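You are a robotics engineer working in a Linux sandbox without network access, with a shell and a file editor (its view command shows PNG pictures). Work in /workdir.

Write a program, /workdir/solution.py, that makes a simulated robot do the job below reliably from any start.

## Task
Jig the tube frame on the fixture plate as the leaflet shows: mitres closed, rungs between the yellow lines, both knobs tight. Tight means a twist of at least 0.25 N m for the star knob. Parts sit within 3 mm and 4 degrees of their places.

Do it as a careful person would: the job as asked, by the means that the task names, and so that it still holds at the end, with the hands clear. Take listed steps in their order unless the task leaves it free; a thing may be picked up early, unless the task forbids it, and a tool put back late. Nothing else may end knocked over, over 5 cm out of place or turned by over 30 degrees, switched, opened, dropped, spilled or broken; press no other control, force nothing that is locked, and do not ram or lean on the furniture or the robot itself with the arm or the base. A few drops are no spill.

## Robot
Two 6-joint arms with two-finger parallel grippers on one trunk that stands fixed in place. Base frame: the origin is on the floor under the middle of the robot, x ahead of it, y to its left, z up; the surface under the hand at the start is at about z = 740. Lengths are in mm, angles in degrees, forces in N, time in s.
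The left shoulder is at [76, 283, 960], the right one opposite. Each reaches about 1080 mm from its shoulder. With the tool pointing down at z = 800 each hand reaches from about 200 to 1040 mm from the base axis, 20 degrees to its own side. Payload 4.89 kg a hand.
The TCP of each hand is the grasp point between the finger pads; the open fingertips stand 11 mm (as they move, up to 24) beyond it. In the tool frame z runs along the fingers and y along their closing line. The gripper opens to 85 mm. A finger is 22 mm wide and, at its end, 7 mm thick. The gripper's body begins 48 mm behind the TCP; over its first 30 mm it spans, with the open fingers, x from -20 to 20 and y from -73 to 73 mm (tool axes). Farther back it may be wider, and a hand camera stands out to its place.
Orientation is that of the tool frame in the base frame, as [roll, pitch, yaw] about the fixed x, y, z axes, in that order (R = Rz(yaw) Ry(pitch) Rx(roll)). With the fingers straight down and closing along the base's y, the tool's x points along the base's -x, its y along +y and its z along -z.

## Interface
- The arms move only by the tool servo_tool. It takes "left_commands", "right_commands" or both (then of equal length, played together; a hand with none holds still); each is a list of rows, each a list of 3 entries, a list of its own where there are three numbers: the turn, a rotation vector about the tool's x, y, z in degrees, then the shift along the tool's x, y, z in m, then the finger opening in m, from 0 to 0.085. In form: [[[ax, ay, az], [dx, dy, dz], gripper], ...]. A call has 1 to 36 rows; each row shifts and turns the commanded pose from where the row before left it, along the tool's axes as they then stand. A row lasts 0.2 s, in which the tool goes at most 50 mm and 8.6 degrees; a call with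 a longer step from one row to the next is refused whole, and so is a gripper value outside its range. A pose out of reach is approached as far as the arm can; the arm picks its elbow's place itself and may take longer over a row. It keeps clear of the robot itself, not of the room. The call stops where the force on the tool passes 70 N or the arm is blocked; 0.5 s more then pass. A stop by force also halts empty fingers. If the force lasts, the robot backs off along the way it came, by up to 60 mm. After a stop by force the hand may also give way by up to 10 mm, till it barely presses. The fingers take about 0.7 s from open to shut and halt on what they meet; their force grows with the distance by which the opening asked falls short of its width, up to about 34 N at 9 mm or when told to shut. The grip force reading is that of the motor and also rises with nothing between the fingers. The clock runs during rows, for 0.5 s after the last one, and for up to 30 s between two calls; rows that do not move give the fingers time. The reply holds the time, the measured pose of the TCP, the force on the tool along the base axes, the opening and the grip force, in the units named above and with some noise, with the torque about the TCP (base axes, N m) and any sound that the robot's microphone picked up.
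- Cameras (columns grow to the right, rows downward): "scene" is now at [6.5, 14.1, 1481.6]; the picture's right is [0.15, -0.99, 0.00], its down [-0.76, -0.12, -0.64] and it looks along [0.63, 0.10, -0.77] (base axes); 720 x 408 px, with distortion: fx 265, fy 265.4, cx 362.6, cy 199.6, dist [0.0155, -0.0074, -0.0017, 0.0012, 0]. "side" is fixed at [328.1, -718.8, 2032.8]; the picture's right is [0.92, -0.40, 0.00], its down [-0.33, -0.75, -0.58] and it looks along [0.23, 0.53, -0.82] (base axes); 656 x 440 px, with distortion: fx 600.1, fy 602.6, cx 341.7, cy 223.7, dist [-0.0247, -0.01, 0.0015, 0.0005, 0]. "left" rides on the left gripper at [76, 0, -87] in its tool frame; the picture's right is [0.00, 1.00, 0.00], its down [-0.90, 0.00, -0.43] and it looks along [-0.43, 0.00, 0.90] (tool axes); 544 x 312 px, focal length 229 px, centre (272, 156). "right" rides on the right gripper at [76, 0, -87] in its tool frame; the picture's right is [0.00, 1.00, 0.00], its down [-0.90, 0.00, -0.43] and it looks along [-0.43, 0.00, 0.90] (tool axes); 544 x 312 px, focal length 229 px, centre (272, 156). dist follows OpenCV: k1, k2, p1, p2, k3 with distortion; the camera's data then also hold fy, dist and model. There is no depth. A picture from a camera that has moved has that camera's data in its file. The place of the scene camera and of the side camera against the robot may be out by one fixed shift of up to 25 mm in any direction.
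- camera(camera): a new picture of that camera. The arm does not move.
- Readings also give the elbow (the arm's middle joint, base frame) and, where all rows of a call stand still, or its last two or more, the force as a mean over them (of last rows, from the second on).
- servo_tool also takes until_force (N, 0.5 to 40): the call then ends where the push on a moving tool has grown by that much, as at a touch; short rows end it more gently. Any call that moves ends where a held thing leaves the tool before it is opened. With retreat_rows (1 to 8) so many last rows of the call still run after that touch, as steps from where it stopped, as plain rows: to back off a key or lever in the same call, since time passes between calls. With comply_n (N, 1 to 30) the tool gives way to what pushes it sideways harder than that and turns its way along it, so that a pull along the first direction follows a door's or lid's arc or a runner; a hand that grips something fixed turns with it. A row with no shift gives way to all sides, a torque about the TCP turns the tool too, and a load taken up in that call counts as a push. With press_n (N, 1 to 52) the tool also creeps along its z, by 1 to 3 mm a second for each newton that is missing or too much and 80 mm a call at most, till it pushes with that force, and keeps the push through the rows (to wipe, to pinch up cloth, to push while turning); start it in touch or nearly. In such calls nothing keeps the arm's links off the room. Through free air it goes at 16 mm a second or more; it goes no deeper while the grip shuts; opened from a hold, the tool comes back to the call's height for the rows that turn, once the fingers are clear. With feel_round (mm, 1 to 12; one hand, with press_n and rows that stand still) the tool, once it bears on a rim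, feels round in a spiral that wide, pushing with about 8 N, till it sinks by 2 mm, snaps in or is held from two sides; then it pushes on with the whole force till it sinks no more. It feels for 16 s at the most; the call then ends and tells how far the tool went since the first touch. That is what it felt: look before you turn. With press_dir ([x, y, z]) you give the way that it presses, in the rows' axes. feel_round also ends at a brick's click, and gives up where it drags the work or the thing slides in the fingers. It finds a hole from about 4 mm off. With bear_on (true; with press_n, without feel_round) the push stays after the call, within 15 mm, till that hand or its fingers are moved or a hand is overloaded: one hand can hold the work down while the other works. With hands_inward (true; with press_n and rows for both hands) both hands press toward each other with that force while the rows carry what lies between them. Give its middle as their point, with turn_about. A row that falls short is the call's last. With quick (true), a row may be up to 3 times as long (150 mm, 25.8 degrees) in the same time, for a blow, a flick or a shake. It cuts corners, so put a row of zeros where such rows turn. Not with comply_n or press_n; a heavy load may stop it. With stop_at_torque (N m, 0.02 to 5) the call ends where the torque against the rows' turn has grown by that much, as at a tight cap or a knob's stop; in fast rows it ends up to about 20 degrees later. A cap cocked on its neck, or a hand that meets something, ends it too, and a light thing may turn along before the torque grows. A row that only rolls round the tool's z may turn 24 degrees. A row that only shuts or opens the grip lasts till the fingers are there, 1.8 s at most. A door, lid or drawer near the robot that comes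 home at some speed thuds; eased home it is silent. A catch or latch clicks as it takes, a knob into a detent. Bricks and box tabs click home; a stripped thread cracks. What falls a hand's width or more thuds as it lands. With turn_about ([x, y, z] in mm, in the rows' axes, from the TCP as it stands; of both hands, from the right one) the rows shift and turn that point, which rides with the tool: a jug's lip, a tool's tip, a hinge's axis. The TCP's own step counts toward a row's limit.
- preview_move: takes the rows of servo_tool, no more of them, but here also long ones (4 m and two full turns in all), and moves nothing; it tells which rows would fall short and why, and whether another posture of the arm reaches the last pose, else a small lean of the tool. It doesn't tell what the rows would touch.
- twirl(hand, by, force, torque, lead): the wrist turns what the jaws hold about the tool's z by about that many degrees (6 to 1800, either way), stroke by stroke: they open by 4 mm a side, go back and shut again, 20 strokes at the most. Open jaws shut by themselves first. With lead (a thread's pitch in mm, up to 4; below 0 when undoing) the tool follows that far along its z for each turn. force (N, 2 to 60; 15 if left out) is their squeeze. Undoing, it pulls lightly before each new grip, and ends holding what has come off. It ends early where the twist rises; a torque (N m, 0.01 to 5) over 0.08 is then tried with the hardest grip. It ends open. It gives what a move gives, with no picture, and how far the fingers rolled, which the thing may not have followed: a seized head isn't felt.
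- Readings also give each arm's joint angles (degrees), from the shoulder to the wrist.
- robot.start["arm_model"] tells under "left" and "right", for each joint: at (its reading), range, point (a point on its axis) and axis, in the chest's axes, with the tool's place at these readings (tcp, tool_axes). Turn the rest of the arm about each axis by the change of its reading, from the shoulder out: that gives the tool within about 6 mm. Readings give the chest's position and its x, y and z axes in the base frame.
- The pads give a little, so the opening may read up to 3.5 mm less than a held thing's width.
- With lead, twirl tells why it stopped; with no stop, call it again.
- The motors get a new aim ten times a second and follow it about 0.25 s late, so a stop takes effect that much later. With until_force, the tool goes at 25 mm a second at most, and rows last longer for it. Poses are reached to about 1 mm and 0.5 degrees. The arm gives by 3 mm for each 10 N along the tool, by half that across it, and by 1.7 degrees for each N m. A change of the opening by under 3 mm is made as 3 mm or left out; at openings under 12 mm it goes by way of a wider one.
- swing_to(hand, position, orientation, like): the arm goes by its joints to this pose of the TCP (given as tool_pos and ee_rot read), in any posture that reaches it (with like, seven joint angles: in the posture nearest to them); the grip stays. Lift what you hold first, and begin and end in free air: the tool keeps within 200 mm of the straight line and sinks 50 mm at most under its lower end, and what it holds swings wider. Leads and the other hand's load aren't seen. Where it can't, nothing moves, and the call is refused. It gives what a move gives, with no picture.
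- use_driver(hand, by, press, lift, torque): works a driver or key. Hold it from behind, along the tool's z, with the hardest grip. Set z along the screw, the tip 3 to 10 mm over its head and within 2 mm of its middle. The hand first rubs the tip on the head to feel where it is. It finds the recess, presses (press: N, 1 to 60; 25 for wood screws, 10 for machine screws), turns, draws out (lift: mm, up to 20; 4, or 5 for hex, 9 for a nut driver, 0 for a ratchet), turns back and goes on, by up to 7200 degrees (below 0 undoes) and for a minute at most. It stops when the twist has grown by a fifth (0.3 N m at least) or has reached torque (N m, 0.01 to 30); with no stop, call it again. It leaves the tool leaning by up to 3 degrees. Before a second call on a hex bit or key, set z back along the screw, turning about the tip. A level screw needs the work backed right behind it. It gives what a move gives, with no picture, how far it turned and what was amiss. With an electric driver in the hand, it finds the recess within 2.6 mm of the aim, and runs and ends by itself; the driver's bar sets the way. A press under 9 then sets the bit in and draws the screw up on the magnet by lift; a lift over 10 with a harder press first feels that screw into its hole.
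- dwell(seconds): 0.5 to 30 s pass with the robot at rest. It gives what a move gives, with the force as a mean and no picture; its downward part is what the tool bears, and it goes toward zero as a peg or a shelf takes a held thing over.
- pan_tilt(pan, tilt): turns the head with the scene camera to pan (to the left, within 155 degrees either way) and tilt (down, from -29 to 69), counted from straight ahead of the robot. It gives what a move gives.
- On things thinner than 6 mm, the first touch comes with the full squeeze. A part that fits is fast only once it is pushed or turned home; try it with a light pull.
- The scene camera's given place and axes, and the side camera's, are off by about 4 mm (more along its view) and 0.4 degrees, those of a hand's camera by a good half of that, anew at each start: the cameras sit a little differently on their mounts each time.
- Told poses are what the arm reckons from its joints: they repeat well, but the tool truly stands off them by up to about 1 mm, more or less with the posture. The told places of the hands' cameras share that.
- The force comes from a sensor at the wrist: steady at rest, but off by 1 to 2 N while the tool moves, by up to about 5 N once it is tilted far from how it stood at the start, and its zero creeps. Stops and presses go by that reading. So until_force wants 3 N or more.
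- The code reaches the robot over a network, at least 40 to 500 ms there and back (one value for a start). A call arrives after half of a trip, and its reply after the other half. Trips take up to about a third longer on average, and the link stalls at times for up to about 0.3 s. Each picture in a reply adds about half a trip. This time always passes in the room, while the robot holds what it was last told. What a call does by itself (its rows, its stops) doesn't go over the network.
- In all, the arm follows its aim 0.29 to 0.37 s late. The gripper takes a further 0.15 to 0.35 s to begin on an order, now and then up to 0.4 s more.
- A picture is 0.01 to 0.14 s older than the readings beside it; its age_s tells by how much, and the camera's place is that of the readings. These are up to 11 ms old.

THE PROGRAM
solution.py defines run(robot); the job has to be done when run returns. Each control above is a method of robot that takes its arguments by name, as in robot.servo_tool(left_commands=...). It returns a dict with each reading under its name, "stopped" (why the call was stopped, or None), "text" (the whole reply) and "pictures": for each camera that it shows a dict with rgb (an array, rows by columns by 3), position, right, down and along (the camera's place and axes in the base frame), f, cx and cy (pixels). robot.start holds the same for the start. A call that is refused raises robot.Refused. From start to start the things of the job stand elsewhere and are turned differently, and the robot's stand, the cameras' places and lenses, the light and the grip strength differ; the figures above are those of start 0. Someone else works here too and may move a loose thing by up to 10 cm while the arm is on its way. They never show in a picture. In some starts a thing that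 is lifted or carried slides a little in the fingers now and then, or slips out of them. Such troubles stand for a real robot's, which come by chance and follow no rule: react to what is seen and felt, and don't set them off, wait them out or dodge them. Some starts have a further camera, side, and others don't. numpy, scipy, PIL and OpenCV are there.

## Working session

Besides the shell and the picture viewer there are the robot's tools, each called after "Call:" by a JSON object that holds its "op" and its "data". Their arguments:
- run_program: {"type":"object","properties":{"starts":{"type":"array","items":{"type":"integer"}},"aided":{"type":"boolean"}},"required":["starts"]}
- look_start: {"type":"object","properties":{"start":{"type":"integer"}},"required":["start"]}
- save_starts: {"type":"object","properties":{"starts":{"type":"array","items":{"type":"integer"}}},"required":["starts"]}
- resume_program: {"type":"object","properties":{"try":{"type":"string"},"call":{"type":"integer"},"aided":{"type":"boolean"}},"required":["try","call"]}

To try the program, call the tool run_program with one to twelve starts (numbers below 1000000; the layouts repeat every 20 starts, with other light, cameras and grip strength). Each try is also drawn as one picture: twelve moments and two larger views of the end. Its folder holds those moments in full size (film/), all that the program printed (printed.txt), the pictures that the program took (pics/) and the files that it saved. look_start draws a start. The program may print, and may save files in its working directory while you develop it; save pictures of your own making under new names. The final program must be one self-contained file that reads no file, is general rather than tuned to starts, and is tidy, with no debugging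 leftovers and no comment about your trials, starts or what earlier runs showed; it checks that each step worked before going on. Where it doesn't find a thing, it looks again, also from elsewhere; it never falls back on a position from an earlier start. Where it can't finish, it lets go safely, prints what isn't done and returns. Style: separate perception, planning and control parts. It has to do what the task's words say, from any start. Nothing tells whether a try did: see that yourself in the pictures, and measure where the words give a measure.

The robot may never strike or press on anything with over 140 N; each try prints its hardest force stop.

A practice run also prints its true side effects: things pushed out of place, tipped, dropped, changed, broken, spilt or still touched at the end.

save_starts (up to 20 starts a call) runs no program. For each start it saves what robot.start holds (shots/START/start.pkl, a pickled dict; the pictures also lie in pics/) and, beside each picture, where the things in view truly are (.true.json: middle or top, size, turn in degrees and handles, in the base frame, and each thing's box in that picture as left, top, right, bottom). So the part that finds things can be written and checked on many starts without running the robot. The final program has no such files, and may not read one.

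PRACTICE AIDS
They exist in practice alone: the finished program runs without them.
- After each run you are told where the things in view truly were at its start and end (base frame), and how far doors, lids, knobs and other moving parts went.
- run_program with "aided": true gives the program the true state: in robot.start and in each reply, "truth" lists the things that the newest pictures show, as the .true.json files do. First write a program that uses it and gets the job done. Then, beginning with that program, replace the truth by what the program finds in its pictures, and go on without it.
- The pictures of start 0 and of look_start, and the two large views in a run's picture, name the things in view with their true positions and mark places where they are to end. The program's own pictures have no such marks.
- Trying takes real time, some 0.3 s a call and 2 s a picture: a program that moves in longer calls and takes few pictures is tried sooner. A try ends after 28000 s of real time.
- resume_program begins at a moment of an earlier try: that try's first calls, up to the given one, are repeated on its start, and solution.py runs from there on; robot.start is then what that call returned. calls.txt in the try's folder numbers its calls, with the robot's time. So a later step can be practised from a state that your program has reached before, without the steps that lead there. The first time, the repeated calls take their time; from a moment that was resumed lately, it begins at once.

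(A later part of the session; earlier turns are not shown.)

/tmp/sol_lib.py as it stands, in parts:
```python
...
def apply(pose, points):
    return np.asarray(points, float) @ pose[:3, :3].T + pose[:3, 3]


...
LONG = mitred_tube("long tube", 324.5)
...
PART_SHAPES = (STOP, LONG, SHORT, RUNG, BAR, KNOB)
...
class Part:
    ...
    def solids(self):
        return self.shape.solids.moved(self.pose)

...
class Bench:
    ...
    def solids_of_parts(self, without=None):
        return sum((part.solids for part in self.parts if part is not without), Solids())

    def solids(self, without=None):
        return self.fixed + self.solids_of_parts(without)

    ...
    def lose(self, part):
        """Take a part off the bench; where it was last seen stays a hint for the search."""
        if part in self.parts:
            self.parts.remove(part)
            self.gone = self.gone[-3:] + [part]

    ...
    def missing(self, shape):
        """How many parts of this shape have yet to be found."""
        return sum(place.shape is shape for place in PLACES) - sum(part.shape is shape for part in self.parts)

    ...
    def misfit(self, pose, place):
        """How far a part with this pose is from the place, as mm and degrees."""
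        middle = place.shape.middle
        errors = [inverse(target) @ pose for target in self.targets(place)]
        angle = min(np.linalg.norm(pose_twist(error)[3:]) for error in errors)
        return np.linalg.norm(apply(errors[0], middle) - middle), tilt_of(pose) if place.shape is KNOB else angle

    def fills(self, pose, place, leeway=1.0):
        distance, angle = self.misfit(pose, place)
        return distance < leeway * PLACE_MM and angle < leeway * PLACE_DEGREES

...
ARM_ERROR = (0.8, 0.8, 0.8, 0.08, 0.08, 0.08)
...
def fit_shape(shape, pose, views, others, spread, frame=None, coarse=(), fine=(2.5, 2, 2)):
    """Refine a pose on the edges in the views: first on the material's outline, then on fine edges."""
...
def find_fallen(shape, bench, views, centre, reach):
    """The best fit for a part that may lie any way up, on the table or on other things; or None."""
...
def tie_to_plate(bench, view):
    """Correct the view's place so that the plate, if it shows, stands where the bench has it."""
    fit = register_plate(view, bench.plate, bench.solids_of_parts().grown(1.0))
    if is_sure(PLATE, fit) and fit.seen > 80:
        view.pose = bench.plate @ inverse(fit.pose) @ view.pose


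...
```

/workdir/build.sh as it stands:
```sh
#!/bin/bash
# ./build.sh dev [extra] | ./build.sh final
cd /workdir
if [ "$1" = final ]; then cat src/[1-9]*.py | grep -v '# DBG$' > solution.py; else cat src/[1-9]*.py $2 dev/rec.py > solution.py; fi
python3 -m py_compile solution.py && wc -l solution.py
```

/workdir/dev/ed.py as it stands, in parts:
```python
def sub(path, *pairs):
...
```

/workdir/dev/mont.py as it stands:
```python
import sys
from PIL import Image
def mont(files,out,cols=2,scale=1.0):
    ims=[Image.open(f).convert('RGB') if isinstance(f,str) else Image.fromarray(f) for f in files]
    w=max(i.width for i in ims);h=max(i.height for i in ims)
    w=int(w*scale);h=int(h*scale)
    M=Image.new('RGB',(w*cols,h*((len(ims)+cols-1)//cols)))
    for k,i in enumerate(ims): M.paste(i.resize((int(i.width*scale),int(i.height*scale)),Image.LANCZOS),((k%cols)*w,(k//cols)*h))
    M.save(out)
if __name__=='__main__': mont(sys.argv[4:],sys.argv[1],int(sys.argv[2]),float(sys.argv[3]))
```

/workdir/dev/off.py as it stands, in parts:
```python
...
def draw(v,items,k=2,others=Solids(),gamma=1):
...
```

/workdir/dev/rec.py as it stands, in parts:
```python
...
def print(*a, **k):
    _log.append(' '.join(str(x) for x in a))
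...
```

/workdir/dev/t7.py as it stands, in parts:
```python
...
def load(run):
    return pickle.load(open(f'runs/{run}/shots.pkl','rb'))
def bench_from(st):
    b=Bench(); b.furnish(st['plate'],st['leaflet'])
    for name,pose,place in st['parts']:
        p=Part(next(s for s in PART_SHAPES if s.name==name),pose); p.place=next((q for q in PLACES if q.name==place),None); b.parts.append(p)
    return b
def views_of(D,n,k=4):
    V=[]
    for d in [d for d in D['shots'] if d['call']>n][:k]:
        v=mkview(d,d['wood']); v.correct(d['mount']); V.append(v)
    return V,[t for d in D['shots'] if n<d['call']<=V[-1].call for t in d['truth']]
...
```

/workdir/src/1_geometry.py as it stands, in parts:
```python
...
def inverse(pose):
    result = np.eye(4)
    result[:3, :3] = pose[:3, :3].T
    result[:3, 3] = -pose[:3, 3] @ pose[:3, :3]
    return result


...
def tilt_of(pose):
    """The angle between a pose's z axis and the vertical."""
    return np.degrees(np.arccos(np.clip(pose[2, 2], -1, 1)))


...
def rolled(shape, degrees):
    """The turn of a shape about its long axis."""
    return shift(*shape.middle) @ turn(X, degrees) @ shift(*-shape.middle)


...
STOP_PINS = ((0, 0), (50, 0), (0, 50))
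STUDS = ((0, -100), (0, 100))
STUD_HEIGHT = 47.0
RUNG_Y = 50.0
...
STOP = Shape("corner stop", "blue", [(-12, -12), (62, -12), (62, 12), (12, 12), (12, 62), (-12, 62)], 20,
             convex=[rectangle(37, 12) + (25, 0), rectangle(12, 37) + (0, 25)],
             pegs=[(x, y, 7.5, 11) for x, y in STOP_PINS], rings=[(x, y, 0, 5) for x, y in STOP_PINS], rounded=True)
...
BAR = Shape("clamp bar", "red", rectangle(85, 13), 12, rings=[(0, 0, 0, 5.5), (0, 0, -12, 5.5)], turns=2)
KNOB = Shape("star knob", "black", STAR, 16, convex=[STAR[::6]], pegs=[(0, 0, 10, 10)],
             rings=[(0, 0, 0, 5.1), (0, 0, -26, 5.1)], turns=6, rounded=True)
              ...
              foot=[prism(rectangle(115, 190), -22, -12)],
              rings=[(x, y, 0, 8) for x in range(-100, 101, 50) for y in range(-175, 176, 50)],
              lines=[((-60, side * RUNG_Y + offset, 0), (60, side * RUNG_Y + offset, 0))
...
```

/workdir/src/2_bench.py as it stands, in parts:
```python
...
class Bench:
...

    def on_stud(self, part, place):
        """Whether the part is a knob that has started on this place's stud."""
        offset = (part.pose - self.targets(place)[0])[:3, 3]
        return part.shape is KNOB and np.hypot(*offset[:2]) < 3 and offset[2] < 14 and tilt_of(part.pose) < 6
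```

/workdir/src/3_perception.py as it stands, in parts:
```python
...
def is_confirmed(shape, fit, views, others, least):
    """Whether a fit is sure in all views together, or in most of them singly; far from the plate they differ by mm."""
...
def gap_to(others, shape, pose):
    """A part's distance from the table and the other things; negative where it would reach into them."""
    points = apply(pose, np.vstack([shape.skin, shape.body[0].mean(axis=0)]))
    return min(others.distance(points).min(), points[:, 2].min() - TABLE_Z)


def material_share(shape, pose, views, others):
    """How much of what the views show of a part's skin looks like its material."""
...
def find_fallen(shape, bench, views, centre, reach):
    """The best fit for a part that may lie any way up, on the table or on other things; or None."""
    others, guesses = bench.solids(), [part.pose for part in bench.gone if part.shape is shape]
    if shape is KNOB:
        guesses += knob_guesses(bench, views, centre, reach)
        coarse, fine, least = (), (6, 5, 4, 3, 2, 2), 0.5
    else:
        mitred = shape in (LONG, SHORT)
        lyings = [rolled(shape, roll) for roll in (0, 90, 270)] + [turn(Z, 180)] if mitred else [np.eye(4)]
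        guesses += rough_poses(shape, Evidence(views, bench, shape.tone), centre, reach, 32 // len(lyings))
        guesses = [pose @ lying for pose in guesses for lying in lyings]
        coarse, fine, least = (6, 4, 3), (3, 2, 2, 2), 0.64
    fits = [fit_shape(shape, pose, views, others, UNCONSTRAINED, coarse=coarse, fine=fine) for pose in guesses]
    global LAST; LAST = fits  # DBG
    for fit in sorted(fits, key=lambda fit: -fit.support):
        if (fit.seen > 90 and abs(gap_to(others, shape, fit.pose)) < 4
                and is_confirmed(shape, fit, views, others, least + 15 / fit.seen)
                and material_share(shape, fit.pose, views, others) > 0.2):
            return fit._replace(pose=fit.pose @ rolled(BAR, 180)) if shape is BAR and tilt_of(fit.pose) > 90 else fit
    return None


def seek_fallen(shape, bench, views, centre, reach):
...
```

Call:
{"op": "run_program", "data": {"starts": [116,117,118,119,127,128], "aided": true}}

```text
start 116: the program ran to its end; ended at 1799 s after 603 calls; force stops 0; side effects: none; picture: runs/038_start116/film.png
truly, at the start (base frame, mm): corner stop middle [552.0, -338.0, 756.0], turned -112.0 degrees; corner stop middle [671.0, -382.0, 756.0], turned -121.0 degrees; corner stop middle [809.0, -258.0, 756.0], turned -114.0 degrees; corner stop middle [819.0, -429.0, 756.0], turned 127.0 degrees; long mitred tube middle [808.0, 245.0, 752.0], turned 6.0 degrees; short mitred tube middle [705.0, 368.0, 752.0], turned 3.0 degrees; square-cut rung middle [946.0, 374.0, 752.0], turned -5.0 degrees; red clamp bar middle [952.0, 89.0, 746.0], turned -98.0 degrees; long mitred tube middle [803.0, 308.0, 752.0], turned -1.0 degrees; short mitred tube middle [685.0, 428.0, 752.0],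 turned 2.0 degrees; square-cut rung middle [888.0, 440.0, 752.0], turned 1.0 degrees; red clamp bar middle [948.0, -120.0, 746.0], turned -82.0 degrees; star knob middle [951.0, -268.0, 753.0], turned 15.0 degrees; star knob middle [1051.0, -268.0, 753.0], turned 71.0 degrees
truly, at the end (base frame, mm): corner stop middle [850.0, 150.0, 766.0], turned 0.0 degrees; corner stop middle [700.0, 150.0, 766.0], turned 90.0 degrees; corner stop middle [850.0, -150.0, 766.0], turned -90.0 degrees; corner stop middle [700.0, -150.0, 766.0], turned -180.0 degrees; long mitred tube middle [699.0, 0.0, 774.0], turned 90.0 degrees; short mitred tube middle [775.0, -149.0, 774.0], turned 0.0 degrees; square-cut rung middle [775.0, 50.0, 774.0], turned 0.0 degrees; red clamp bar middle [775.0, 100.0, 793.0], turned -180.0 degrees; long mitred tube middle [851.0, 0.0, 774.0], turned 90.0 degrees; short mitred tube middle [775.0, 149.0, 774.0], turned 0.0 degrees; square-cut rung middle [775.0, -49.0, 774.0], turned 0.0 degrees; red clamp bar middle [776.0, -99.0, 793.0], turned 0.0 degrees; star knob middle [775.0, -100.0, 812.0], turned 73.0 degrees; star knob middle [775.0, 100.0, 812.0], turned 77.0 degrees

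start 117: the program ran to its end; ended at 2224 s after 703 calls; force stops 0; side effects: none; picture: runs/038_start117/film.png
truly, at the start (base frame, mm): corner stop middle [716.0, -478.0, 756.0], turned -71.0 degrees; corner stop middle [531.0, -339.0, 756.0], turned -145.0 degrees; corner stop middle [685.0, -295.0, 756.0], turned -51.0 degrees; corner stop middle [974.0, -329.0, 756.0], turned -155.0 degrees; long mitred tube middle [733.0, 242.0, 752.0], turned -4.0 degrees; short mitred tube middle [603.0, 370.0, 752.0], turned -6.0 degrees; square-cut rung middle [845.0, 360.0, 752.0], turned -3.0 degrees; red clamp bar middle [842.0, 106.0, 746.0], turned -104.0 degrees; long mitred tube middle [684.0, 311.0, 752.0], turned 1.0 degrees; short mitred tube middle [626.0, 431.0, 752.0], turned 4.0 degrees; square-cut rung middle [852.0, 440.0, 752.0], turned -31.0 degrees; red clamp bar middle [844.0, -105.0, 746.0], turned -71.0 degrees; star knob middle [801.0, -266.0, 753.0], turned -113.0 degrees; star knob middle [866.0, -368.0, 753.0], turned -86.0 degrees
truly, at the end (base frame, mm): corner stop middle [750.0, -150.0, 766.0], turned -90.0 degrees; corner stop middle [600.0, -150.0, 766.0], turned -180.0 degrees; corner stop middle [600.0, 151.0, 766.0], turned 90.0 degrees; corner stop middle [750.0, 151.0, 766.0], turned 0.0 degrees; long mitred tube middle [751.0, 1.0, 774.0], turned 90.0 degrees; short mitred tube middle [675.0, 150.0, 774.0], turned -180.0 degrees; square-cut rung middle [676.0, -49.0, 774.0], turned -1.0 degrees; red clamp bar middle [674.0, 101.0, 793.0], turned -180.0 degrees; long mitred tube middle [599.0, 1.0, 774.0], turned -90.0 degrees; short mitred tube middle [675.0, -149.0, 774.0], turned 180.0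 degrees; square-cut rung middle [675.0, 50.0, 774.0], turned -180.0 degrees; red clamp bar middle [674.0, -100.0, 793.0], turned 0.0 degrees; star knob middle [675.0, -100.0, 812.0], turned 138.0 degrees; star knob middle [675.0, 100.0, 812.0], turned -108.0 degrees

start 118: the program ran to its end; ended at 1469 s after 541 calls; force stops 0; side effects: none; picture: runs/038_start118/film.png
truly, at the start (base frame, mm): corner stop middle [480.0, -199.0, 756.0], turned 72.0 degrees; corner stop middle [552.0, -497.0, 756.0], turned -156.0 degrees; corner stop middle [715.0, -259.0, 756.0], turned 20.0 degrees; corner stop middle [678.0, -461.0, 756.0], turned 50.0 degrees; long mitred tube middle [687.0, 247.0, 752.0], turned 4.0 degrees; short mitred tube middle [640.0, 377.0, 752.0], turned 0.0 degrees; square-cut rung middle [812.0, 376.0, 752.0], turned 1.0 degrees; red clamp bar middle [853.0, 86.0, 746.0], turned -91.0 degrees; long mitred tube middle [691.0, 311.0, 752.0], turned 3.0 degrees; short mitred tube middle [635.0, 470.0, 752.0], turned 15.0 degrees; square-cut rung middle [826.0, 447.0, 752.0], turned -10.0 degrees; red clamp bar middle [855.0, -151.0, 746.0], turned 100.0 degrees; star knob middle [835.0, -280.0, 753.0], turned -84.0 degrees; star knob middle [840.0, -365.0, 753.0], turned -160.0 degrees
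truly, at the end (base frame, mm): corner stop middle [600.0, 151.0, 766.0], turned 90.0 degrees; corner stop middle [750.0, -150.0, 766.0], turned -90.0 degrees; corner stop middle [750.0, 150.0, 766.0], turned 0.0 degrees; corner stop middle [600.0, -149.0, 766.0], turned -180.0 degrees; long mitred tube middle [599.0, 1.0, 774.0], turned -90.0 degrees; short mitred tube middle [675.0, 150.0, 774.0], turned 180.0 degrees; square-cut rung middle [674.0, -50.0, 774.0], turned 0.0 degrees; red clamp bar middle [675.0, 100.0, 793.0], turned 0.0 degrees; long mitred tube middle [751.0, 0.0, 774.0], turned 90.0 degrees; short mitred tube middle [674.0, -149.0, 774.0], turned 0.0 degrees; square-cut rung middle [676.0, 51.0, 774.0], turned 0.0 degrees; red clamp bar middle [676.0, -99.0, 793.0], turned -180.0 degrees; star knob middle [835.0, -280.0, 753.0], turned -84.0 degrees; star knob middle [840.0, -365.0, 753.0], turned -160.0 degrees

start 119: the program ran to its end; ended at 1667 s after 566 calls; force stops 0; side effects: none; picture: runs/038_start119/film.png
truly, at the start (base frame, mm): corner stop middle [564.0, -326.0, 756.0], turned -63.0 degrees; corner stop middle [1009.0, -388.0, 756.0], turned -88.0 degrees; corner stop middle [932.0, -485.0, 756.0], turned 96.0 degrees; corner stop middle [725.0, -365.0, 756.0], turned 107.0 degrees; long mitred tube middle [692.0, 199.0, 752.0], turned 4.0 degrees; short mitred tube middle [690.0, 314.0, 752.0], turned 0.0 degrees; square-cut rung middle [872.0, 314.0, 752.0], turned 0.0 degrees; red clamp bar middle [898.0, 61.0, 746.0], turned -87.0 degrees; long mitred tube middle [779.0, 266.0, 752.0], turned 2.0 degrees; short mitred tube middle [695.0, 422.0, 752.0], turned -161.0 degrees; square-cut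 rung middle [905.0, 405.0, 752.0], turned 19.0 degrees; red clamp bar middle [891.0, -130.0, 746.0], turned -87.0 degrees; star knob middle [843.0, -290.0, 753.0], turned -66.0 degrees; star knob middle [923.0, -389.0, 753.0], turned -83.0 degrees
truly, at the end (base frame, mm): corner stop middle [650.0, 100.0, 766.0], turned 90.0 degrees; corner stop middle [800.0, 100.0, 766.0], turned 0.0 degrees; corner stop middle [800.0, -200.0, 766.0], turned -90.0 degrees; corner stop middle [650.0, -200.0, 766.0], turned -180.0 degrees; long mitred tube middle [801.0, -50.0, 774.0], turned 90.0 degrees; short mitred tube middle [726.0, 100.0, 774.0], turned 180.0 degrees; square-cut rung middle [724.0, -100.0, 774.0], turned 0.0 degrees; red clamp bar middle [724.0, 50.0, 793.0], turned 0.0 degrees; long mitred tube middle [649.0, -50.0, 774.0], turned -90.0 degrees; short mitred tube middle [726.0, -199.0, 774.0], turned 0.0 degrees; square-cut rung middle [725.0, 0.0, 774.0], turned 0.0 degrees; red clamp bar middle [724.0, -150.0, 793.0], turned -180.0 degrees; star knob middle [725.0, -150.0, 812.0], turned 14.0 degrees; star knob middle [725.0, 50.0, 812.0], turned -108.0 degrees

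start 127: the program ran to its end; ended at 1405 s after 496 calls; force stops 0; side effects: none; picture: runs/038_start127/film.png
truly, at the start (base frame, mm): corner stop middle [705.0, -352.0, 756.0], turned -134.0 degrees; corner stop middle [476.0, -405.0, 756.0], turned -110.0 degrees; corner stop middle [644.0, -535.0, 756.0], turned -92.0 degrees; corner stop middle [946.0, -405.0, 756.0], turned 31.0 degrees; long mitred tube middle [725.0, 140.0, 752.0], turned 3.0 degrees; short mitred tube middle [620.0, 268.0, 752.0], turned 1.0 degrees; square-cut rung middle [845.0, 268.0, 752.0], turned -1.0 degrees; red clamp bar middle [834.0, 16.0, 746.0], turned -103.0 degrees; long mitred tube middle [771.0, 204.0, 752.0], turned 4.0 degrees; short mitred tube middle [700.0, 362.0, 752.0], turned 0.0 degrees; square-cut rung middle [920.0, 330.0, 752.0], turned 1.0 degrees; red clamp bar middle [837.0, -230.0, 746.0], turned -99.0 degrees; star knob middle [807.0, -383.0, 753.0], turned -89.0 degrees; star knob middle [826.0, -463.0, 753.0], turned 93.0 degrees
truly, at the end (base frame, mm): corner stop middle [600.0, -250.0, 766.0], turned 180.0 degrees; corner stop middle [750.0, -250.0, 766.0], turned -90.0 degrees; corner stop middle [600.0, 50.0, 766.0], turned 90.0 degrees; corner stop middle [750.0, 50.0, 766.0], turned 0.0 degrees; long mitred tube middle [751.0, -100.0, 774.0], turned 90.0 degrees; short mitred tube middle [675.0, -249.0, 774.0], turned 0.0 degrees; square-cut rung middle [675.0, -150.0, 774.0], turned 0.0 degrees; red clamp bar middle [674.0, -1.0, 793.0], turned 0.0 degrees; long mitred tube middle [599.0, -101.0, 774.0], turned 90.0 degrees; short mitred tube middle [675.0, 48.0, 774.0], turned -180.0 degrees; square-cut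 rung middle [675.0, -51.0, 774.0], turned 0.0 degrees; red clamp bar middle [675.0, -200.0, 793.0], turned 0.0 degrees; star knob middle [675.0, 0.0, 812.0], turned -105.0 degrees; star knob middle [675.0, -200.0, 812.0], turned 78.0 degrees

start 128: the program ran to its end; ended at 1367 s after 511 calls; force stops 0; side effects: none; picture: runs/038_start128/film.png
truly, at the start (base frame, mm): corner stop middle [656.0, -189.0, 756.0], turned -125.0 degrees; corner stop middle [641.0, -344.0, 756.0], turned 83.0 degrees; corner stop middle [773.0, -227.0, 756.0], turned -76.0 degrees; corner stop middle [772.0, -416.0, 756.0], turned 157.0 degrees; long mitred tube middle [788.0, 286.0, 752.0], turned 2.0 degrees; short mitred tube middle [672.0, 419.0, 752.0], turned 4.0 degrees; square-cut rung middle [948.0, 418.0, 752.0], turned -6.0 degrees; red clamp bar middle [896.0, 140.0, 746.0], turned -86.0 degrees; long mitred tube middle [775.0, 350.0, 752.0], turned 6.0 degrees; short mitred tube middle [671.0, 475.0, 752.0], turned -1.0 degrees; square-cut rung middle [872.0, 500.0, 752.0], turned 31.0 degrees; red clamp bar middle [885.0, -65.0, 746.0], turned -92.0 degrees; star knob middle [865.0, -209.0, 753.0], turned 85.0 degrees; star knob middle [972.0, -342.0, 753.0], turned 125.0 degrees
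truly, at the end (base frame, mm): corner stop middle [650.0, 200.0, 766.0], turned 90.0 degrees; corner stop middle [650.0, -100.0, 766.0], turned -180.0 degrees; corner stop middle [800.0, 200.0, 766.0], turned 0.0 degrees; corner stop middle [800.0, -100.0, 766.0], turned -90.0 degrees; long mitred tube middle [649.0, 51.0, 774.0], turned -90.0 degrees; short mitred tube middle [725.0, -99.0, 774.0], turned 0.0 degrees; square-cut rung middle [725.0, 101.0, 774.0], turned 0.0 degrees; red clamp bar middle [725.0, -50.0, 793.0], turned 0.0 degrees; long mitred tube middle [801.0, 50.0, 774.0], turned 90.0 degrees; short mitred tube middle [725.0, 199.0, 774.0], turned 180.0 degrees; square-cut rung middle [725.0, 0.0, 774.0], turned 0.0 degrees; red clamp bar middle [725.0, 150.0, 793.0], turned 180.0 degrees; star knob middle [725.0, -50.0, 812.0], turned -101.0 degrees; star knob middle [725.0, 150.0, 812.0], turned 120.0 degrees
```

```bash
cd /workdir && tail -50 runs/038_start118/log.txt | cut -c1-220; for r in 116 117 119 127 128; do tail -1 runs/038_start$r/log.txt; done
```

```text
    closed w25.9 [ 0.3 -0.5 -0.6] [-0.04 -0.01  0.02] [-0.45  0.5  -0.25  0.2   0.2  -0.1 ]
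    held0 [ 0.53  0.21 -0.06  0.01 -0.12  0.03] s0.94 w1.00 n149
  DROP clamp bar [675. 100. 843.]
Looking again, as the clamp bar has been dropped on purpose.
  TROUBLE 431 ('clamp bar', array([675., 100., 843.]))
     check short tube [674. 150. 775.] [0.   0.22 0.01 0.   0.   0.19] s1.00 w0.00 n449
     check rung [675. -49. 775.] [ 0.    0.21  0.   -0.    0.   -0.1 ] s1.00 w0.00 n306
     check clamp bar [676. -99. 793.] [ 0.39 -0.14  0.01  0.   -0.   -0.06] s0.92 w1.00 n450
     check short tube [ 675. -148.  775.] [-0.   -0.35  0.01  0.   -0.   -0.39] s0.95 w0.00 n269
     check rung [675.  51. 775.] [ 0.   -0.16 -0.01  0.   -0.    0.09] s1.00 w0.00 n390
  found clamp bar []
       true red clamp bar [675.0, 100.0, 793.0] 0.0 0
       true red clamp bar [676.0, -99.0, 793.0] -180.0 0
     check short tube [674. 150. 775.] [-0.   -0.09 -0.    0.   -0.   -0.07] s1.00 w0.00 n338
     check rung [675. -49. 775.] [ 0.   -0.28 -0.   -0.    0.    0.09] s1.00 w0.00 n390
     check clamp bar [676. -99. 793.] [ 0.01  0.06  0.01  0.   -0.   -0.02] s0.95 w1.00 n553
     check short tube [ 675. -148.  775.] [-0.    0.44  0.    0.    0.    0.3 ] s0.99 w0.00 n357
     check rung [675.  52. 775.] [ 0.    0.17 -0.   -0.   -0.   -0.12] s1.00 w0.00 n389
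  found clamp bar []
     check short tube [674. 150. 775.] [-0.    0.07 -0.    0.   -0.   -0.01] s0.99 w0.00 n228
     check rung [675. -49. 775.] [-0.   -0.11 -0.    0.   -0.   -0.05] s1.00 w0.00 n434
     check clamp bar [676. -99. 793.] [-0.38  0.26  0.02 -0.   -0.   -0.06] s0.81 w1.00 n555
     check star knob [ 836. -281.  753.] [ 0.25  0.11  0.   -0.    0.   -0.42] s0.96 w1.00 n303
     check star knob [ 841. -365.  753.] [-0.07  0.2  -0.    0.    0.   -0.7 ] s0.95 w1.00 n325
     check short tube [ 675. -148.  775.] [-0.    0.23  0.01  0.    0.    0.13] s0.95 w0.00 n481
     check rung [675.  51. 775.] [ 0.    0.07 -0.   -0.    0.    0.01] s0.97 w0.00 n320
  found clamp bar []
     check short tube [674. 150. 775.] [ 0.    0.05  0.01 -0.    0.   -0.11] s0.99 w0.00 n457
     check rung [675. -50. 775.] [-0.    0.14 -0.01 -0.    0.    0.09] s0.99 w0.00 n324
     check clamp bar [676. -99. 793.] [ 0.45 -0.27 -0.    0.   -0.    0.07] s0.87 w1.00 n319
     check short tube [ 675. -149.  775.] [-0.   -0.36 -0.01  0.   -0.   -0.11] s0.99 w0.00 n231
     check rung [675.  51. 775.] [ 0.   -0.39 -0.    0.    0.    0.06] s0.97 w0.00 n433
  found clamp bar []
     check short tube [674. 150. 775.] [ 0.   -0.21 -0.    0.    0.    0.06] s0.99 w0.00 n228
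     check rung [675. -49. 775.] [-0.   -0.14  0.    0.   -0.   -0.04] s1.00 w0.00 n436
     check clamp bar [676. -99. 793.] [-0.47  0.34  0.01 -0.   -0.   -0.08] s0.81 w1.00 n554
     check star knob [ 836. -280.  753.] [-0.07  0.06 -0.   -0.   -0.    0.47] s0.95 w1.00 n314
     check star knob [ 841. -365.  753.] [ 0.    0.02 -0.    0.   -0.    0.26] s0.97 w1.00 n333
     check short tube [ 675. -148.  775.] [-0.    0.32  0.01  0.    0.    0.13] s0.94 w0.00 n479
     check rung [675.  52. 775.] [ 0.    0.44 -0.   -0.   -0.   -0.14] s1.00 w0.00 n315
  found clamp bar []
     check short tube [674. 150. 775.] [ 0.    0.23  0.01 -0.    0.   -0.11] s0.99 w0.00 n454
     check rung [675. -50. 775.] [-0.    0.24 -0.01 -0.    0.    0.08] s0.99 w0.00 n332
     check clamp bar [676. -99. 793.] [ 0.42 -0.41 -0.    0.   -0.    0.07] s0.91 w1.00 n318
     check short tube [ 675. -149.  775.] [-0.   -0.38 -0.01  0.   -0.   -0.12] s0.99 w0.00 n231
     check rung [675.  51. 775.] [ 0.   -0.48 -0.    0.    0.    0.15] s0.98 w0.00 n434
  found clamp bar []
Stopped, as no clamp bar can be found and gripped.
Not done: left clamp bar, right star knob, left star knob
rss 378 cpu 455
rss 372 cpu 123
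rss 371 cpu 152
rss 368 cpu 117
rss 375 cpu 106
rss 371 cpu 113
```

```bash
cd /workdir && cat dev/t20.py dev/t25.py dev/t7.py; grep -n "closer look" -r runs/*/log.txt | head; grep -n "gap_to" src_v2/*.py src_v3/*.py
```

```text
# why is a fallen fit rejected?  t20.py run call
from t7 import *
run,n=sys.argv[1],int(sys.argv[2]); D=load(run); st=D['states'][n]
b=bench_from(st); point=st['review'][1]; V,T=views_of(D,n)
if not any(b.missing(s) for s in PART_SHAPES): b.parts.remove(min(b.parts,key=lambda p:np.linalg.norm(p.middle-point)))
for v in V: tie_to_plate(b,v)
ims=[]
for sh in filter(b.missing,PART_SHAPES):
    f=find_fallen(sh,b,V,np.r_[point[:2],740],220)
    L=sorted(S.LAST,key=lambda f:-f.support)[:6]
    for f in L:
        print(sh.name,apply(f.pose,sh.middle).round(1),'tilt %.0f'%tilt_of(f.pose),'s%.2f e%.2f n%d'%f[1:],'gap %.1f'%gap_to(b.solids(),sh,f.pose),'mat %.2f'%material_share(sh,f.pose,V,b.solids()))
    ims+=[draw(v,[(sh,L[0].pose)],1.5) for v in V]
mont(ims,sys.argv[3] if len(sys.argv)>3 else 'pics/a.png',2)
# replay review (4 views) or the last search (11 views), then plan.  t25.py run call [search]
from t7 import *
import io,contextlib
run,n=sys.argv[1],int(sys.argv[2]); D=load(run); st=D['states'][n]; b=bench_from(st); t=time.time()
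if 'review' in st: V,T=views_of(D,n); c,r=np.r_[st['review'][1][:2],740],220
else:
    shots=[d for d in D['shots'] if d['call']>n and d['camera']=='left'][:11]; V=[mkview(d,d['wood']) for d in shots]; c,r=b.plate[:3,3]+(0,280,0),460
    for v,d in zip(V,shots): v.correct(d['mount'])
o=io.StringIO()
with contextlib.redirect_stdout(o): update_bench(b,V,c,r)
print('\n'.join(l for l in o.getvalue().split('\n') if 'fallen' in l or 'found' in l),'%.0fs'%(time.time()-t))
P=Planner(b,{h:Kinematics(D['start'],h) for h in HANDS})
for p in b.parts:
    if p.place is None and not p.on_table:
        print(p.shape.name,p.middle,round(tilt_of(p.pose)),'picks',len(list(P.picks(p,p.pose,grasps_of(p.shape)))),len(list(P.picks(p,p.pose,turning_grasps_of(p.shape),1.5))) if p.shape is not RUNG else '', 'gap',b.clearance(apply(p.pose,p.shape.skin),p))
s=P.next_step(b.open_places()[0]); print(b.open_places()[0].name, s and (type(s).__name__,s.part.middle,s.hand,s.cost))
# offline: replay reviews of a run.  t7.py run [calls]
from off import *
import sol_lib as S
def load(run):
    return pickle.load(open(f'runs/{run}/shots.pkl','rb'))
def bench_from(st):
    b=Bench(); b.furnish(st['plate'],st['leaflet'])
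    for name,pose,place in st['parts']:
        p=Part(next(s for s in PART_SHAPES if s.name==name),pose); p.place=next((q for q in PLACES if q.name==place),None); b.parts.append(p)
    return b
def views_of(D,n,k=4):
    V=[]
    for d in [d for d in D['shots'] if d['call']>n][:k]:
        v=mkview(d,d['wood']); v.correct(d['mount']); V.append(v)
    return V,[t for d in D['shots'] if n<d['call']<=V[-1].call for t in d['truth']]
if __name__=='__main__':
  run=sys.argv[1]; D=load(run); calls=[int(c) for c in sys.argv[2:]]; S.VERBOSE=len(calls)==1; ims=[]
  for n,st in D['states'].items():
    if 'review' not in st or (calls and n not in calls): continue
    b=bench_from(st); point=st['review'][1]; V,T=views_of(D,n)
    if not any(b.missing(s) for s in PART_SHAPES): b.parts.remove(min(b.parts,key=lambda p:np.linalg.norm(p.middle-point)))
    for v in V: tie_to_plate(b,v)
    for sh in filter(b.missing,PART_SHAPES):
        t=time.time(); f=find_fallen(sh,b,V,np.r_[point[:2],740],220)
        known=[p.middle for p in b.parts if p.shape is sh]
        tt={tuple(x['centre'])+(x['tilt'],) for x in T if x['name']==NAMES[sh] and all(np.linalg.norm(k-x['centre'])>8 for k in known)}
        print(run,n,sh.name,f and (apply(f.pose,sh.middle).round(),round(tilt_of(f.pose)),'s%.2f e%.2f n%d'%f[1:]),'true',tt,'%.0fs'%(time.time()-t),flush=True)
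        if calls: ims+=[draw(v,[(sh,f.pose)] if f else [],1.5) for v in V]
  if ims: mont(ims,'pics/a.png',2)
runs/035_start101/log.txt:78:Looking again, as it needs a closer look.
src_v3/3_perception.py:298:def gap_to(others, shape, pose):
src_v3/3_perception.py:326:        if covered and is_sure(shape, fit, 0.7) and gap_to(others, shape, fit.pose) > -4:
src_v3/3_perception.py:517:            and abs(gap_to(others, shape, fit.pose)) < 4 and material_share(shape, fit.pose, views, others) > 0.2]
```

```bash
cd /workdir && cat dev/rec.py dev/resume.py dev/ed.py
```

```text
# ---- development only
import pickle as _pickle, time as _time
_log = []
def print(*a, **k):
    _log.append(' '.join(str(x) for x in a))
class _Rec:
    def __init__(s, robot):
        s.r = robot; s.start = robot.start; s.Refused = robot.Refused; s.n = 0; s.last = dict(robot.start); s.shots = []
    def __getattr__(s, name):
        def call(**kw):
            rep = getattr(s.r, name)(**kw); s.n += 1
            s.last.update({k: v for k, v in rep.items() if k != 'pictures'})
            if name == 'camera':
                d = {k: v for k, v in s.last.items() if k not in ('pictures', 'arm_model', 'text')}
                d.update(call=s.n, camera=kw['camera'], picture=rep['pictures'][kw['camera']], note=_note[0], truth=rep.get('truth'))
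                s.shots.append(d)
            elif rep.get('stopped') and 'as much as was asked' not in rep['stopped']:
                print('   [%d] %s stopped: %s' % (s.n, name, rep['stopped'][:150]))
            for line in rep['text'].split('\n'):
                if 'sound' in line or 'heard' in line or 'short' in line: print('   [%d] %s' % (s.n, line[:200]))
            return rep
        return call
_note = [None]
_run = run
def run(robot):
    global _rec
    np.set_printoptions(precision=2, suppress=True, linewidth=200)
    _rec = _Rec(robot)
    try:
        _run(_rec)
    except BaseException:
        import traceback; print(traceback.format_exc()); raise
    finally:
        _flush()
        _pickle.dump({'start': robot.start, 'shots': _rec.shots, 'states': _states}, open('shots.pkl', 'wb'))
_fit_shape = fit_shape
def fit_shape(shape, pose, views, others, spread, frame=None, coarse=(), **kw):
    kw["coarse"] = coarse
    fit = _fit_shape(shape, pose, views, others, spread, frame, **kw)
    if len(views) == 1 and hasattr(views[0], '_shot'):
        d = views[0]._shot
        d.setdefault('fits', []).append((shape.name, fit.pose))
        d.setdefault('inputs', []).append((shape.name, pose, others.blocks, spread, frame, kw))
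    return fit
_look = Arm.look
def _look2(self):
    view = _look(self); view._shot = _rec.shots[-1]; view._shot['mount'] = self.mount; view._shot['wood'] = view.wood
    return view
Arm.look = _look2
_states = {}
_furnish = Bench.furnish
def _furnish2(self, plate, leaflet):
    self.leaflet_pose = leaflet; _furnish(self, plate, leaflet)
Bench.furnish = _furnish2
def _snap(self):
    return dict(mounts={h: a.mount for h, a in self.arms.items()}, woods={h: a.wood for h, a in self.arms.items()},
                plate=self.bench.plate, leaflet=self.bench.leaflet_pose,
                parts=[(p.shape.name, p.pose, p.place and p.place.name) for p in self.bench.parts])
_advance = Job.advance
def _advance2(self, place):
    _states[_rec.n] = _snap(self); _flush()
    return _advance(self, place)
Job.advance = _advance2
_review = Job.review
def _review2(self, hand, point, lost=None, reach=220):
    self.bench.lose(lost)
    n = _rec.n; _states[n] = dict(_snap(self), review=(hand, point))
    _review(self, hand, point, None, reach)
    _states[n]['end'] = _rec.n; _states[n]['truth'] = [t for d in _rec.shots if d['call'] > n for t in d['truth'] or []]; _flush()
    for t in _rec.last.get('truth') or []:
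        if lost and t['name'].split()[-1] == lost.shape.name.split()[-1] and np.hypot(*(np.array(t['centre'][:2]) - point[:2])) < 200: print('       true', t['name'], t['centre'], t['yaw'], t.get('tilt'))
Job.review = _review2
def _flush():
    import resource
    open('log.txt', 'w').write('\n'.join(_log) + '\nrss %d cpu %d\n' % (resource.getrusage(0).ru_maxrss // 1024, _time.process_time()))
def _restore(state):
    def survey(self):
        for h, a in self.arms.items():
            a.mount, a.wood, a.opening = state['mounts'][h], state['woods'][h], min(85, a.width)
        self.bench.furnish(state['plate'], state['leaflet'])
        for name, pose, place in state['parts']:
            part = Part(next(s for s in PART_SHAPES if s.name == name), pose)
            part.place = next((p for p in PLACES if p.name == place), None)
            self.bench.parts.append(part)
        if 'review' in state: self.review(*state['review'])
    Job.survey = survey
import sys,pickle,base64,subprocess
run,call=sys.argv[1],int(sys.argv[2])
subprocess.run(['./build.sh','dev']+sys.argv[3:])
D=pickle.load(open(f'runs/{run}/shots.pkl','rb')); print(sorted(D['states']))
open('solution.py','a').write('import base64\n_restore(_pickle.loads(base64.b64decode(%r)))\n'%base64.b64encode(pickle.dumps(D['states'][call])))
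def sub(path, *pairs):
    s=open(path).read()
    for a,b in pairs:
        if isinstance(a,tuple):
            i=s.index(a[0]); j=s.index(a[1],i) if a[1] else len(s); s=s[:i]+b+s[j:]
        else:
            assert a in s,(path,a); s=s.replace(a,b)
    open(path,'w').write(s)
```

```bash
cd /workdir && sed -n 66,100p runs/035_start101/log.txt | cut -c1-200; cat dev/off.py | head -40; python3 dev/t20.py 038_start118 431
```

```text
    confirm [ 0.08 -0.29 -0.05] s0.98 w1.00 n241
    closed w24.9 [-0.1  0.3  0.4] [-0.03  0.11 -0.01] [ 0.21  0.62 -0.13  0.   -0.2  -0.1 ]
    held0 [ 0.33  0.26  1.28  0.04 -0.16  0.24] s0.97 w1.00 n109
    held1 [ 0.23  0.42 -0.24  0.06  0.52  0.2 ] s0.99 w1.00 n108 w24.9 [-0.5  0.1 -1.8] [-0.13 -0.03 -0.02]
    plate [-0.35  0.14  0.   -0.03 -0.07 -0.03] s0.95 w1.00 n420
    settle by [-0.39  0.11  0.61] [0.19 0.08 0.02]
    settle by [-0.59  0.11  0.11] [0.19 0.08 0.02]
    settle by [ 0.41  0.11 -0.79] [0.19 0.08 0.02]
    settle [ 0.01  0.31 -0.19] [0.19 0.08 0.02]
    stop gap -0.4 [ 0.27 -3.61 -0.53  0.09 -0.09 -0.02] [-0.8  0.1  0.4] [-0.14 -0.03  0.01]
    snug [ 0.16 -2.11 -0.52  0.09  0.01 -0.02] [-0.1  0.2  0. ] [ 0.03 -0.01  0.02]
    seated [ 0.34 -2.5   0.06] s1.00 w1.00 n244
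Looking again, as it needs a closer look.
  TROUBLE 151 ('long tube', array([848.,  49., 775.]))
     check corner stop [ 700. -101.  767.] [-0.05  0.01 -0.01 -0.    0.    0.01] s0.79 w1.00 n181
     check corner stop [ 850. -101.  767.] [-0.11 -0.2   0.   -0.   -0.   -0.06] s0.70 w1.00 n568
     check corner stop [700. 199. 767.] [-0.1  -0.3  -0.01  0.   -0.    0.32] s0.80 w1.00 n187
     check long tube [867. 354. 753.] [-0.01 -0.43  0.   -0.    0.   -0.15] s1.00 w0.00 n280
     check clamp bar [957. 132. 746.] [ 0.24 -0.26  0.02 -0.    0.    0.19] s1.00 w1.00 n547
     check clamp bar [933. -81. 746.] [-0.23 -0.63  0.02 -0.   -0.   -0.01] s1.00 w1.00 n436
     check corner stop [851. 199. 767.] [ 0.01 -0.07 -0.01  0.   -0.    0.25] s0.64 w1.00 n546
  found long tube []
  fallen long tube [848.3  49.2 775.2] tilt 3.7 s0.95 w0.95 n1001
       true long mitred tube [847.0, 50.0, 774.0] 90.0 0
[160] far long tube: left direct cost 0.2 [848.  49. 775.]
    confirm [-0.36  0.01 -0.05] s1.00 w1.00 n241
    closed w24.9 [-0.7  0.4 -0.3] [-0.11 -0.05 -0.01] [ 0.35 -1.14 -0.68  0.11 -0.17 -0.15]
    held0 [-0.44  0.11 -0.63  0.01  0.26  0.15] s1.00 w1.00 n108
    held1 [-0.5   0.02 -0.91 -0.    0.05  0.14] s1.00 w1.00 n109 w24.9 [ 0.   0.1 -1.3] [0.06 0.03 0.02]
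    plate [-0.01 -0.04  0.13  0.02 -0.06  0.01] s0.96 w1.00 n421
    settle by [ 0.35 -0.26  0.56] [ 0.28 -0.06  0.  ]
    settle by [ 0.65 -0.46 -0.44] [ 0.28 -0.16 -0.  ]
    settle [-0.55 -0.36 -0.44] [ 0.28 -0.16 -0.  ]
    stop gap 0.1 [-0.31 -2.61  0.46 -0.16 -0.28 -0.1 ] [-0.2 -0.2  0.1] [-0.1   0.   -0.05]
    snug [-0.41  0.89  0.46 -0.16 -0.28 -0.1 ] [-1.1  0.2 -1.1] [-0.01 -0.05 -0.04]
import sys,pickle,json,glob,time; sys.path.insert(0,'dev'); sys.path.insert(0,'.')
import numpy as np, cv2
np.set_printoptions(precision=2,suppress=True,linewidth=200)
src=''.join(open(f).read() for f in sorted(glob.glob('src/[0-9]*.py')))
open('/tmp/sol_lib.py','w').write(src); sys.path.insert(0,'/tmp')
from sol_lib import *
import sol_lib as S
from mont import mont
def mkview(d,wood=None):
    h=d['camera']
    if h not in HANDS: return View(d['picture'])
    T=shift(*d[h+'_tool_pos']); T[:3,:3]=Rotation.from_euler('xyz',d[h+'_ee_rot'],degrees=True).as_matrix()
    v=View(d['picture'],T,d[h+'_width'],wood); v.hand=h; v.call=d['call']; return v
def truth(s):
    T={}
    for f in glob.glob(f'shots/{s%20}/pics/*.true.json'):
        for t in json.load(open(f))['things']: T[(t['name'],tuple(t['centre']))]=t
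    return list(T.values())
NAMES={STOP:'corner stop',LONG:'long mitred tube',SHORT:'short mitred tube',RUNG:'square-cut rung',BAR:'red clamp bar',KNOB:'star knob'}
def draw(v,items,k=2,others=Solids(),gamma=1):
    im=cv2.resize(v.rgb,None,fx=k,fy=k,interpolation=cv2.INTER_CUBIC)
    if gamma!=1: im=(255*(im/255.)**gamma).astype(np.uint8)
    for sh,p in items:
        ch,_,_=edge_choice(v,sh,p,False); P=apply(p,sh.points); ch=ch&v.shows(P)
        ch[ch]=~(sh.solids.grown(-.4).moved(p)+others+v.fingers.grown(1)).hide(v.eye,P[ch])
        for u in v.project(P[ch]): cv2.circle(im,(int(round((u[0]+.5)*k-.5)),int(round((u[1]+.5)*k-.5))),0 if k<3 else 1,(0,255,0),-1)
    return imTraceback (most recent call last):
  File "/workdir/dev/t20.py", line 3, in <module>
    run,n=sys.argv[1],int(sys.argv[2]); D=load(run); st=D['states'][n]
                                                        ~~~~~~~~~~~^^^
KeyError: 431
```

```bash
cd /workdir && python3 -c "
import pickle
D=pickle.load(open('runs/038_start118/shots.pkl','rb')); print([n for n,s in D['states'].items() if 'review' in s])" && python3 dev/t20.py 038_start118 432
```

```text
[52, 69, 153, 217, 269, 298, 370, 396, 432, 440]
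clamp bar [674.5 100.1 793.6] tilt 180 s0.96 e1.00 n668 gap -4.8 mat 0.79
clamp bar [674.5 100.1 793.6] tilt 180 s0.96 e1.00 n668 gap -4.8 mat 0.79
clamp bar [674.5 100.1 793.6] tilt 180 s0.96 e1.00 n668 gap -4.8 mat 0.79
clamp bar [674.5 100.1 793.6] tilt 180 s0.96 e1.00 n668 gap -4.8 mat 0.79
clamp bar [674.5 100.2 793.6] tilt 180 s0.96 e1.00 n668 gap -4.8 mat 0.79
clamp bar [674.5 100.1 793.6] tilt 180 s0.96 e1.00 n668 gap -4.8 mat 0.79
```

```bash
cd /workdir && cp -r src src_v4 && python3 - <<'E'
import sys; sys.path.insert(0,'dev')
from ed import sub
sub('src/1_geometry.py',
('STUDS = ((0, -100), (0, 100))\n','HOLES = tuple(product(range(-100, 101, 50), range(-175, 176, 50)))\nSTUDS = ((0, -100), (0, 100))\n'),
('rings=[(x, y, 0, 8) for x in range(-100, 101, 50) for y in range(-175, 176, 50)],','rings=[(x, y, 0, 8) for x, y in HOLES],'))
sub('src/2_bench.py',
('    def on_stud(self, part, place):','''    def is_engaged(self, shape, pose):
        """Whether a part stands level with its pins in holes of the plate, or with its hole over a stud."""
        x, y, z = (inverse(self.plate) @ pose)[:3, 3]
        mates = {STOP: HOLES, BAR: STUDS, KNOB: STUDS}.get(shape, ())
        return tilt_of(pose) < 8 and z > shape.depth - 3 and any(np.hypot(x - a, y - b) < 3 for a, b in mates)

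    def on_stud(self, part, place):'''))
sub('src/3_perception.py',
('''    for fit in sorted(fits, key=lambda fit: -fit.support):
        if (fit.seen > 90 and abs(gap_to(others, shape, fit.pose)) < 4
                and is_confirmed(shape, fit, views, others, least + 15 / fit.seen)
                and material_share(shape, fit.pose, views, others) > 0.2):
            return fit._replace(pose=fit.pose @ rolled(BAR, 180)) if shape is BAR and tilt_of(fit.pose) > 90 else fit
''','''    for fit in sorted(fits, key=lambda fit: -fit.support):
        if shape is BAR and tilt_of(fit.pose) > 90:
            fit = fit._replace(pose=fit.pose @ rolled(BAR, 180))
        if (fit.seen > 90 and (abs(gap_to(others, shape, fit.pose)) < 4 or bench.is_engaged(shape, fit.pose))
                and is_confirmed(shape, fit, views, others, least + 15 / fit.seen)
                and material_share(shape, fit.pose, views, others) > 0.2):
            return fit
'''))
E
python3 dev/t25.py 038_start118 432; cat dev/t17.py
```

```text
  found clamp bar []
  fallen clamp bar [674.5 100.1 793.6] tilt 0.1 s0.96 w1.00 n668 7s
right star knob ('Leg', array([ 841.28, -364.98,  753.01]), 'right', np.float64(0.002914267441580867))
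# false knob fits where no knob is missing
from t7 import *
for run in sys.argv[1:]:
    D=load(run)
    for n,st in list(D['states'].items())[:60]:
        if 'review' not in st or sum(p[0]=='star knob' for p in st['parts'])<2: continue
        b=bench_from(st); V,T=views_of(D,n); c=np.r_[st['review'][1][:2],740]
        import io,contextlib
        with contextlib.redirect_stdout(io.StringIO()): update_bench(b,V,c,220)
        f=find_fallen(KNOB,b,V,c,220); others=b.solids()
        def gap(g): skin=apply(g.pose,KNOB.skin); return min(others.distance(skin).min(),skin[:,2].min()-740)
        g=max([g for g in S.LAST if g.seen>90 and abs(gap(g))<4],key=lambda g:g.support,default=None)
        print(run,n,'FALSE' if f else '',g and (round(g.support,2),g.seen,apply(g.pose,KNOB.middle).round()),flush=True)
```

```bash
cd /workdir && cat > dev/t29.py <<'E'
# lose seated stops/bars/knobs in recorded reviews and see whether they are found again.  t29.py runs
from t7 import *
import io,contextlib
for run in sys.argv[1:]:
    D=load(run); done=Counter()
    for n,st in list(D['states'].items())[::-1]:
        if 'review' not in st: continue
        b=bench_from(st)
        if any(b.missing(s) for s in PART_SHAPES) and n!=max(D['states']): 
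            pass
        c=np.r_[st['review'][1][:2],740]
        for i,p in enumerate(b.parts):
            if p.place is None or p.shape not in (STOP,BAR,KNOB) or np.linalg.norm((p.middle-c)[:2])>100 + 40*(p.shape is STOP) or done[p.shape]>=1 or b.missing(p.shape): continue
            if p.shape is BAR and any(q.shape is KNOB and q.place for q in b.parts): continue
            if p.shape is STOP and any(q.shape is LONG and q.place for q in b.parts): continue
            b2=bench_from(st); q=b2.parts[i]; b2.lose(q); done[p.shape]+=1
            V,T=views_of(D,n)
            for v in V: tie_to_plate(b2,v)
            f=find_fallen(p.shape,b2,V,c,220)
            print(run,n,p.place.name,f and ('s%.2f'%f.support,np.round(b2.misfit(f.pose,p.place),1),b2.fills(f.pose,p.place)),flush=True)
E
(python3 dev/t29.py 038_start116 038_start117 038_start119 038_start127 038_start128 035_start100 035_start101 > /tmp/a.txt &) ; python3 dev/t29.py 034_start1 034_start2 034_start3 034_start5 034_start6 034_start18 035_start106; sleep 20; cat /tmp/a.txt
```

```text
034_start1 671 left star knob ('s0.91', array([0.6, 2.2]), np.True_)
034_start1 196 near right corner stop ('s1.00', array([0.6, 0.4]), np.True_)
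034_start2 457 left clamp bar ('s0.95', array([0.5, 0.5]), np.True_)
034_start3 678 left star knob ('s0.88', array([0.8, 3. ]), np.False_)
034_start3 580 right clamp bar ('s0.91', array([0.6, 0.4]), np.True_)
034_start3 249 near right corner stop ('s1.00', array([0.5, 0.2]), np.True_)
034_start5 572 left clamp bar ('s0.96', array([0.2, 0.2]), np.True_)
034_start5 229 far left corner stop None
034_start6 595 left clamp bar ('s0.94', array([0.9, 1.5]), np.True_)
034_start6 178 far right corner stop ('s0.79', array([0.3, 0.5]), np.True_)
034_start18 157 near left corner stop ('s1.00', array([0.6, 0.5]), np.True_)
035_start106 406 left star knob ('s0.94', array([0.5, 2. ]), np.True_)
038_start116 512 right clamp bar ('s0.94', array([1.2, 1. ]), np.True_)
038_start117 587 right clamp bar ('s0.96', array([0.5, 0.2]), np.True_)
038_start117 167 far left corner stop None
038_start119 555 right star knob ('s0.89', array([0.3, 1.3]), np.True_)
038_start119 503 left clamp bar ('s0.94', array([0.7, 0.3]), np.True_)
038_start119 192 near left corner stop ('s0.99', array([0.1, 0.4]), np.True_)
038_start127 150 far left corner stop None
038_start128 420 right clamp bar ('s0.91', array([0.3, 0.6]), np.True_)
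035_start100 313 left star knob ('s0.88', array([0.4, 2.2]), np.True_)
035_start101 321 right clamp bar ('s0.95', array([0.5, 1.1]), np.True_)
```

```bash
cd /workdir && cat > dev/t30.py <<'E'
from t7 import *
run,n,name=sys.argv[1],int(sys.argv[2]),sys.argv[3]; D=load(run); st=D['states'][n]
b=bench_from(st); q=next(p for p in b.parts if p.place and p.place.name==name); b.lose(q); V,T=views_of(D,n); c=np.r_[st['review'][1][:2],740]
for v in V: tie_to_plate(b,v)
sh=q.shape; f=find_fallen(sh,b,V,c,220); print(c,q.middle,f and f[1:])
L=sorted(S.LAST,key=lambda f:-f.support)[:3]+[S.LAST[0]]
for f in L: print(apply(f.pose,sh.middle).round(1),'tilt %.0f'%tilt_of(f.pose),'s%.2f e%.2f n%d'%f[1:],'gap %.1f'%gap_to(b.solids(),sh,f.pose),'mat %.2f'%material_share(sh,f.pose,V,b.solids()))
for v in V: print([round(x,2) for x in fit_shape(sh,q.pose,[v],b.solids(),ARM_ERROR,fine=(3,2))[1:]], [round(x,2) for x in fit_shape(sh,q.pose,[v],b.solids_of_parts(),ARM_ERROR,fine=(3,2))[1:]])
mont([draw(v,[(sh,S.LAST[0].pose)],1.5,b.solids()) for v in V],'pics/a.png',2)
E
python3 dev/t30.py 038_start127 150 "far left corner stop"; python3 dev/t30.py 038_start117 167 "far left corner stop"
```

```text
[749.95  64.56 740.  ] [750.53  50.44 767.  ] None
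[750.3  50.5 766.6] tilt 1 s0.59 e1.00 n530 gap -4.7 mat 0.39
[750.1  90.8 738.6] tilt 103 s0.44 e0.76 n166 gap -24.2 mat 0.58
[745.8  74.  739.9] tilt 78 s0.44 e0.69 n215 gap -22.3 mat 0.75
[750.3  50.5 766.6] tilt 1 s0.59 e1.00 n530 gap -4.7 mat 0.39
[0.38, 0.35, 127] [0.4, 0.42, 146]
[0.49, 0.38, 146] [0.58, 1.0, 183]
[0.65, 1.0, 127] [0.53, 1.0, 177]
[0.52, 1.0, 126] [0.53, 1.0, 164]
[750.92  36.2  740.  ] [749.64 150.91 766.93] None
[749.8 150.8 767.1] tilt 1 s0.63 e1.00 n522 gap -5.1 mat 0.36
[749.8 150.8 767.1] tilt 1 s0.62 e1.00 n522 gap -5.1 mat 0.36
[749.8 150.8 767.1] tilt 1 s0.62 e1.00 n516 gap -5.1 mat 0.36
[749.8 150.8 767.1] tilt 1 s0.63 e1.00 n522 gap -5.1 mat 0.36
[0.6, 1.0, 150] [0.6, 1.0, 153]
[0.5, 1.0, 174] [0.45, 1.0, 189]
[0.77, 1.0, 80] [0.77, 1.0, 80]
[0.89, 1.0, 127] [0.59, 1.0, 168]
```

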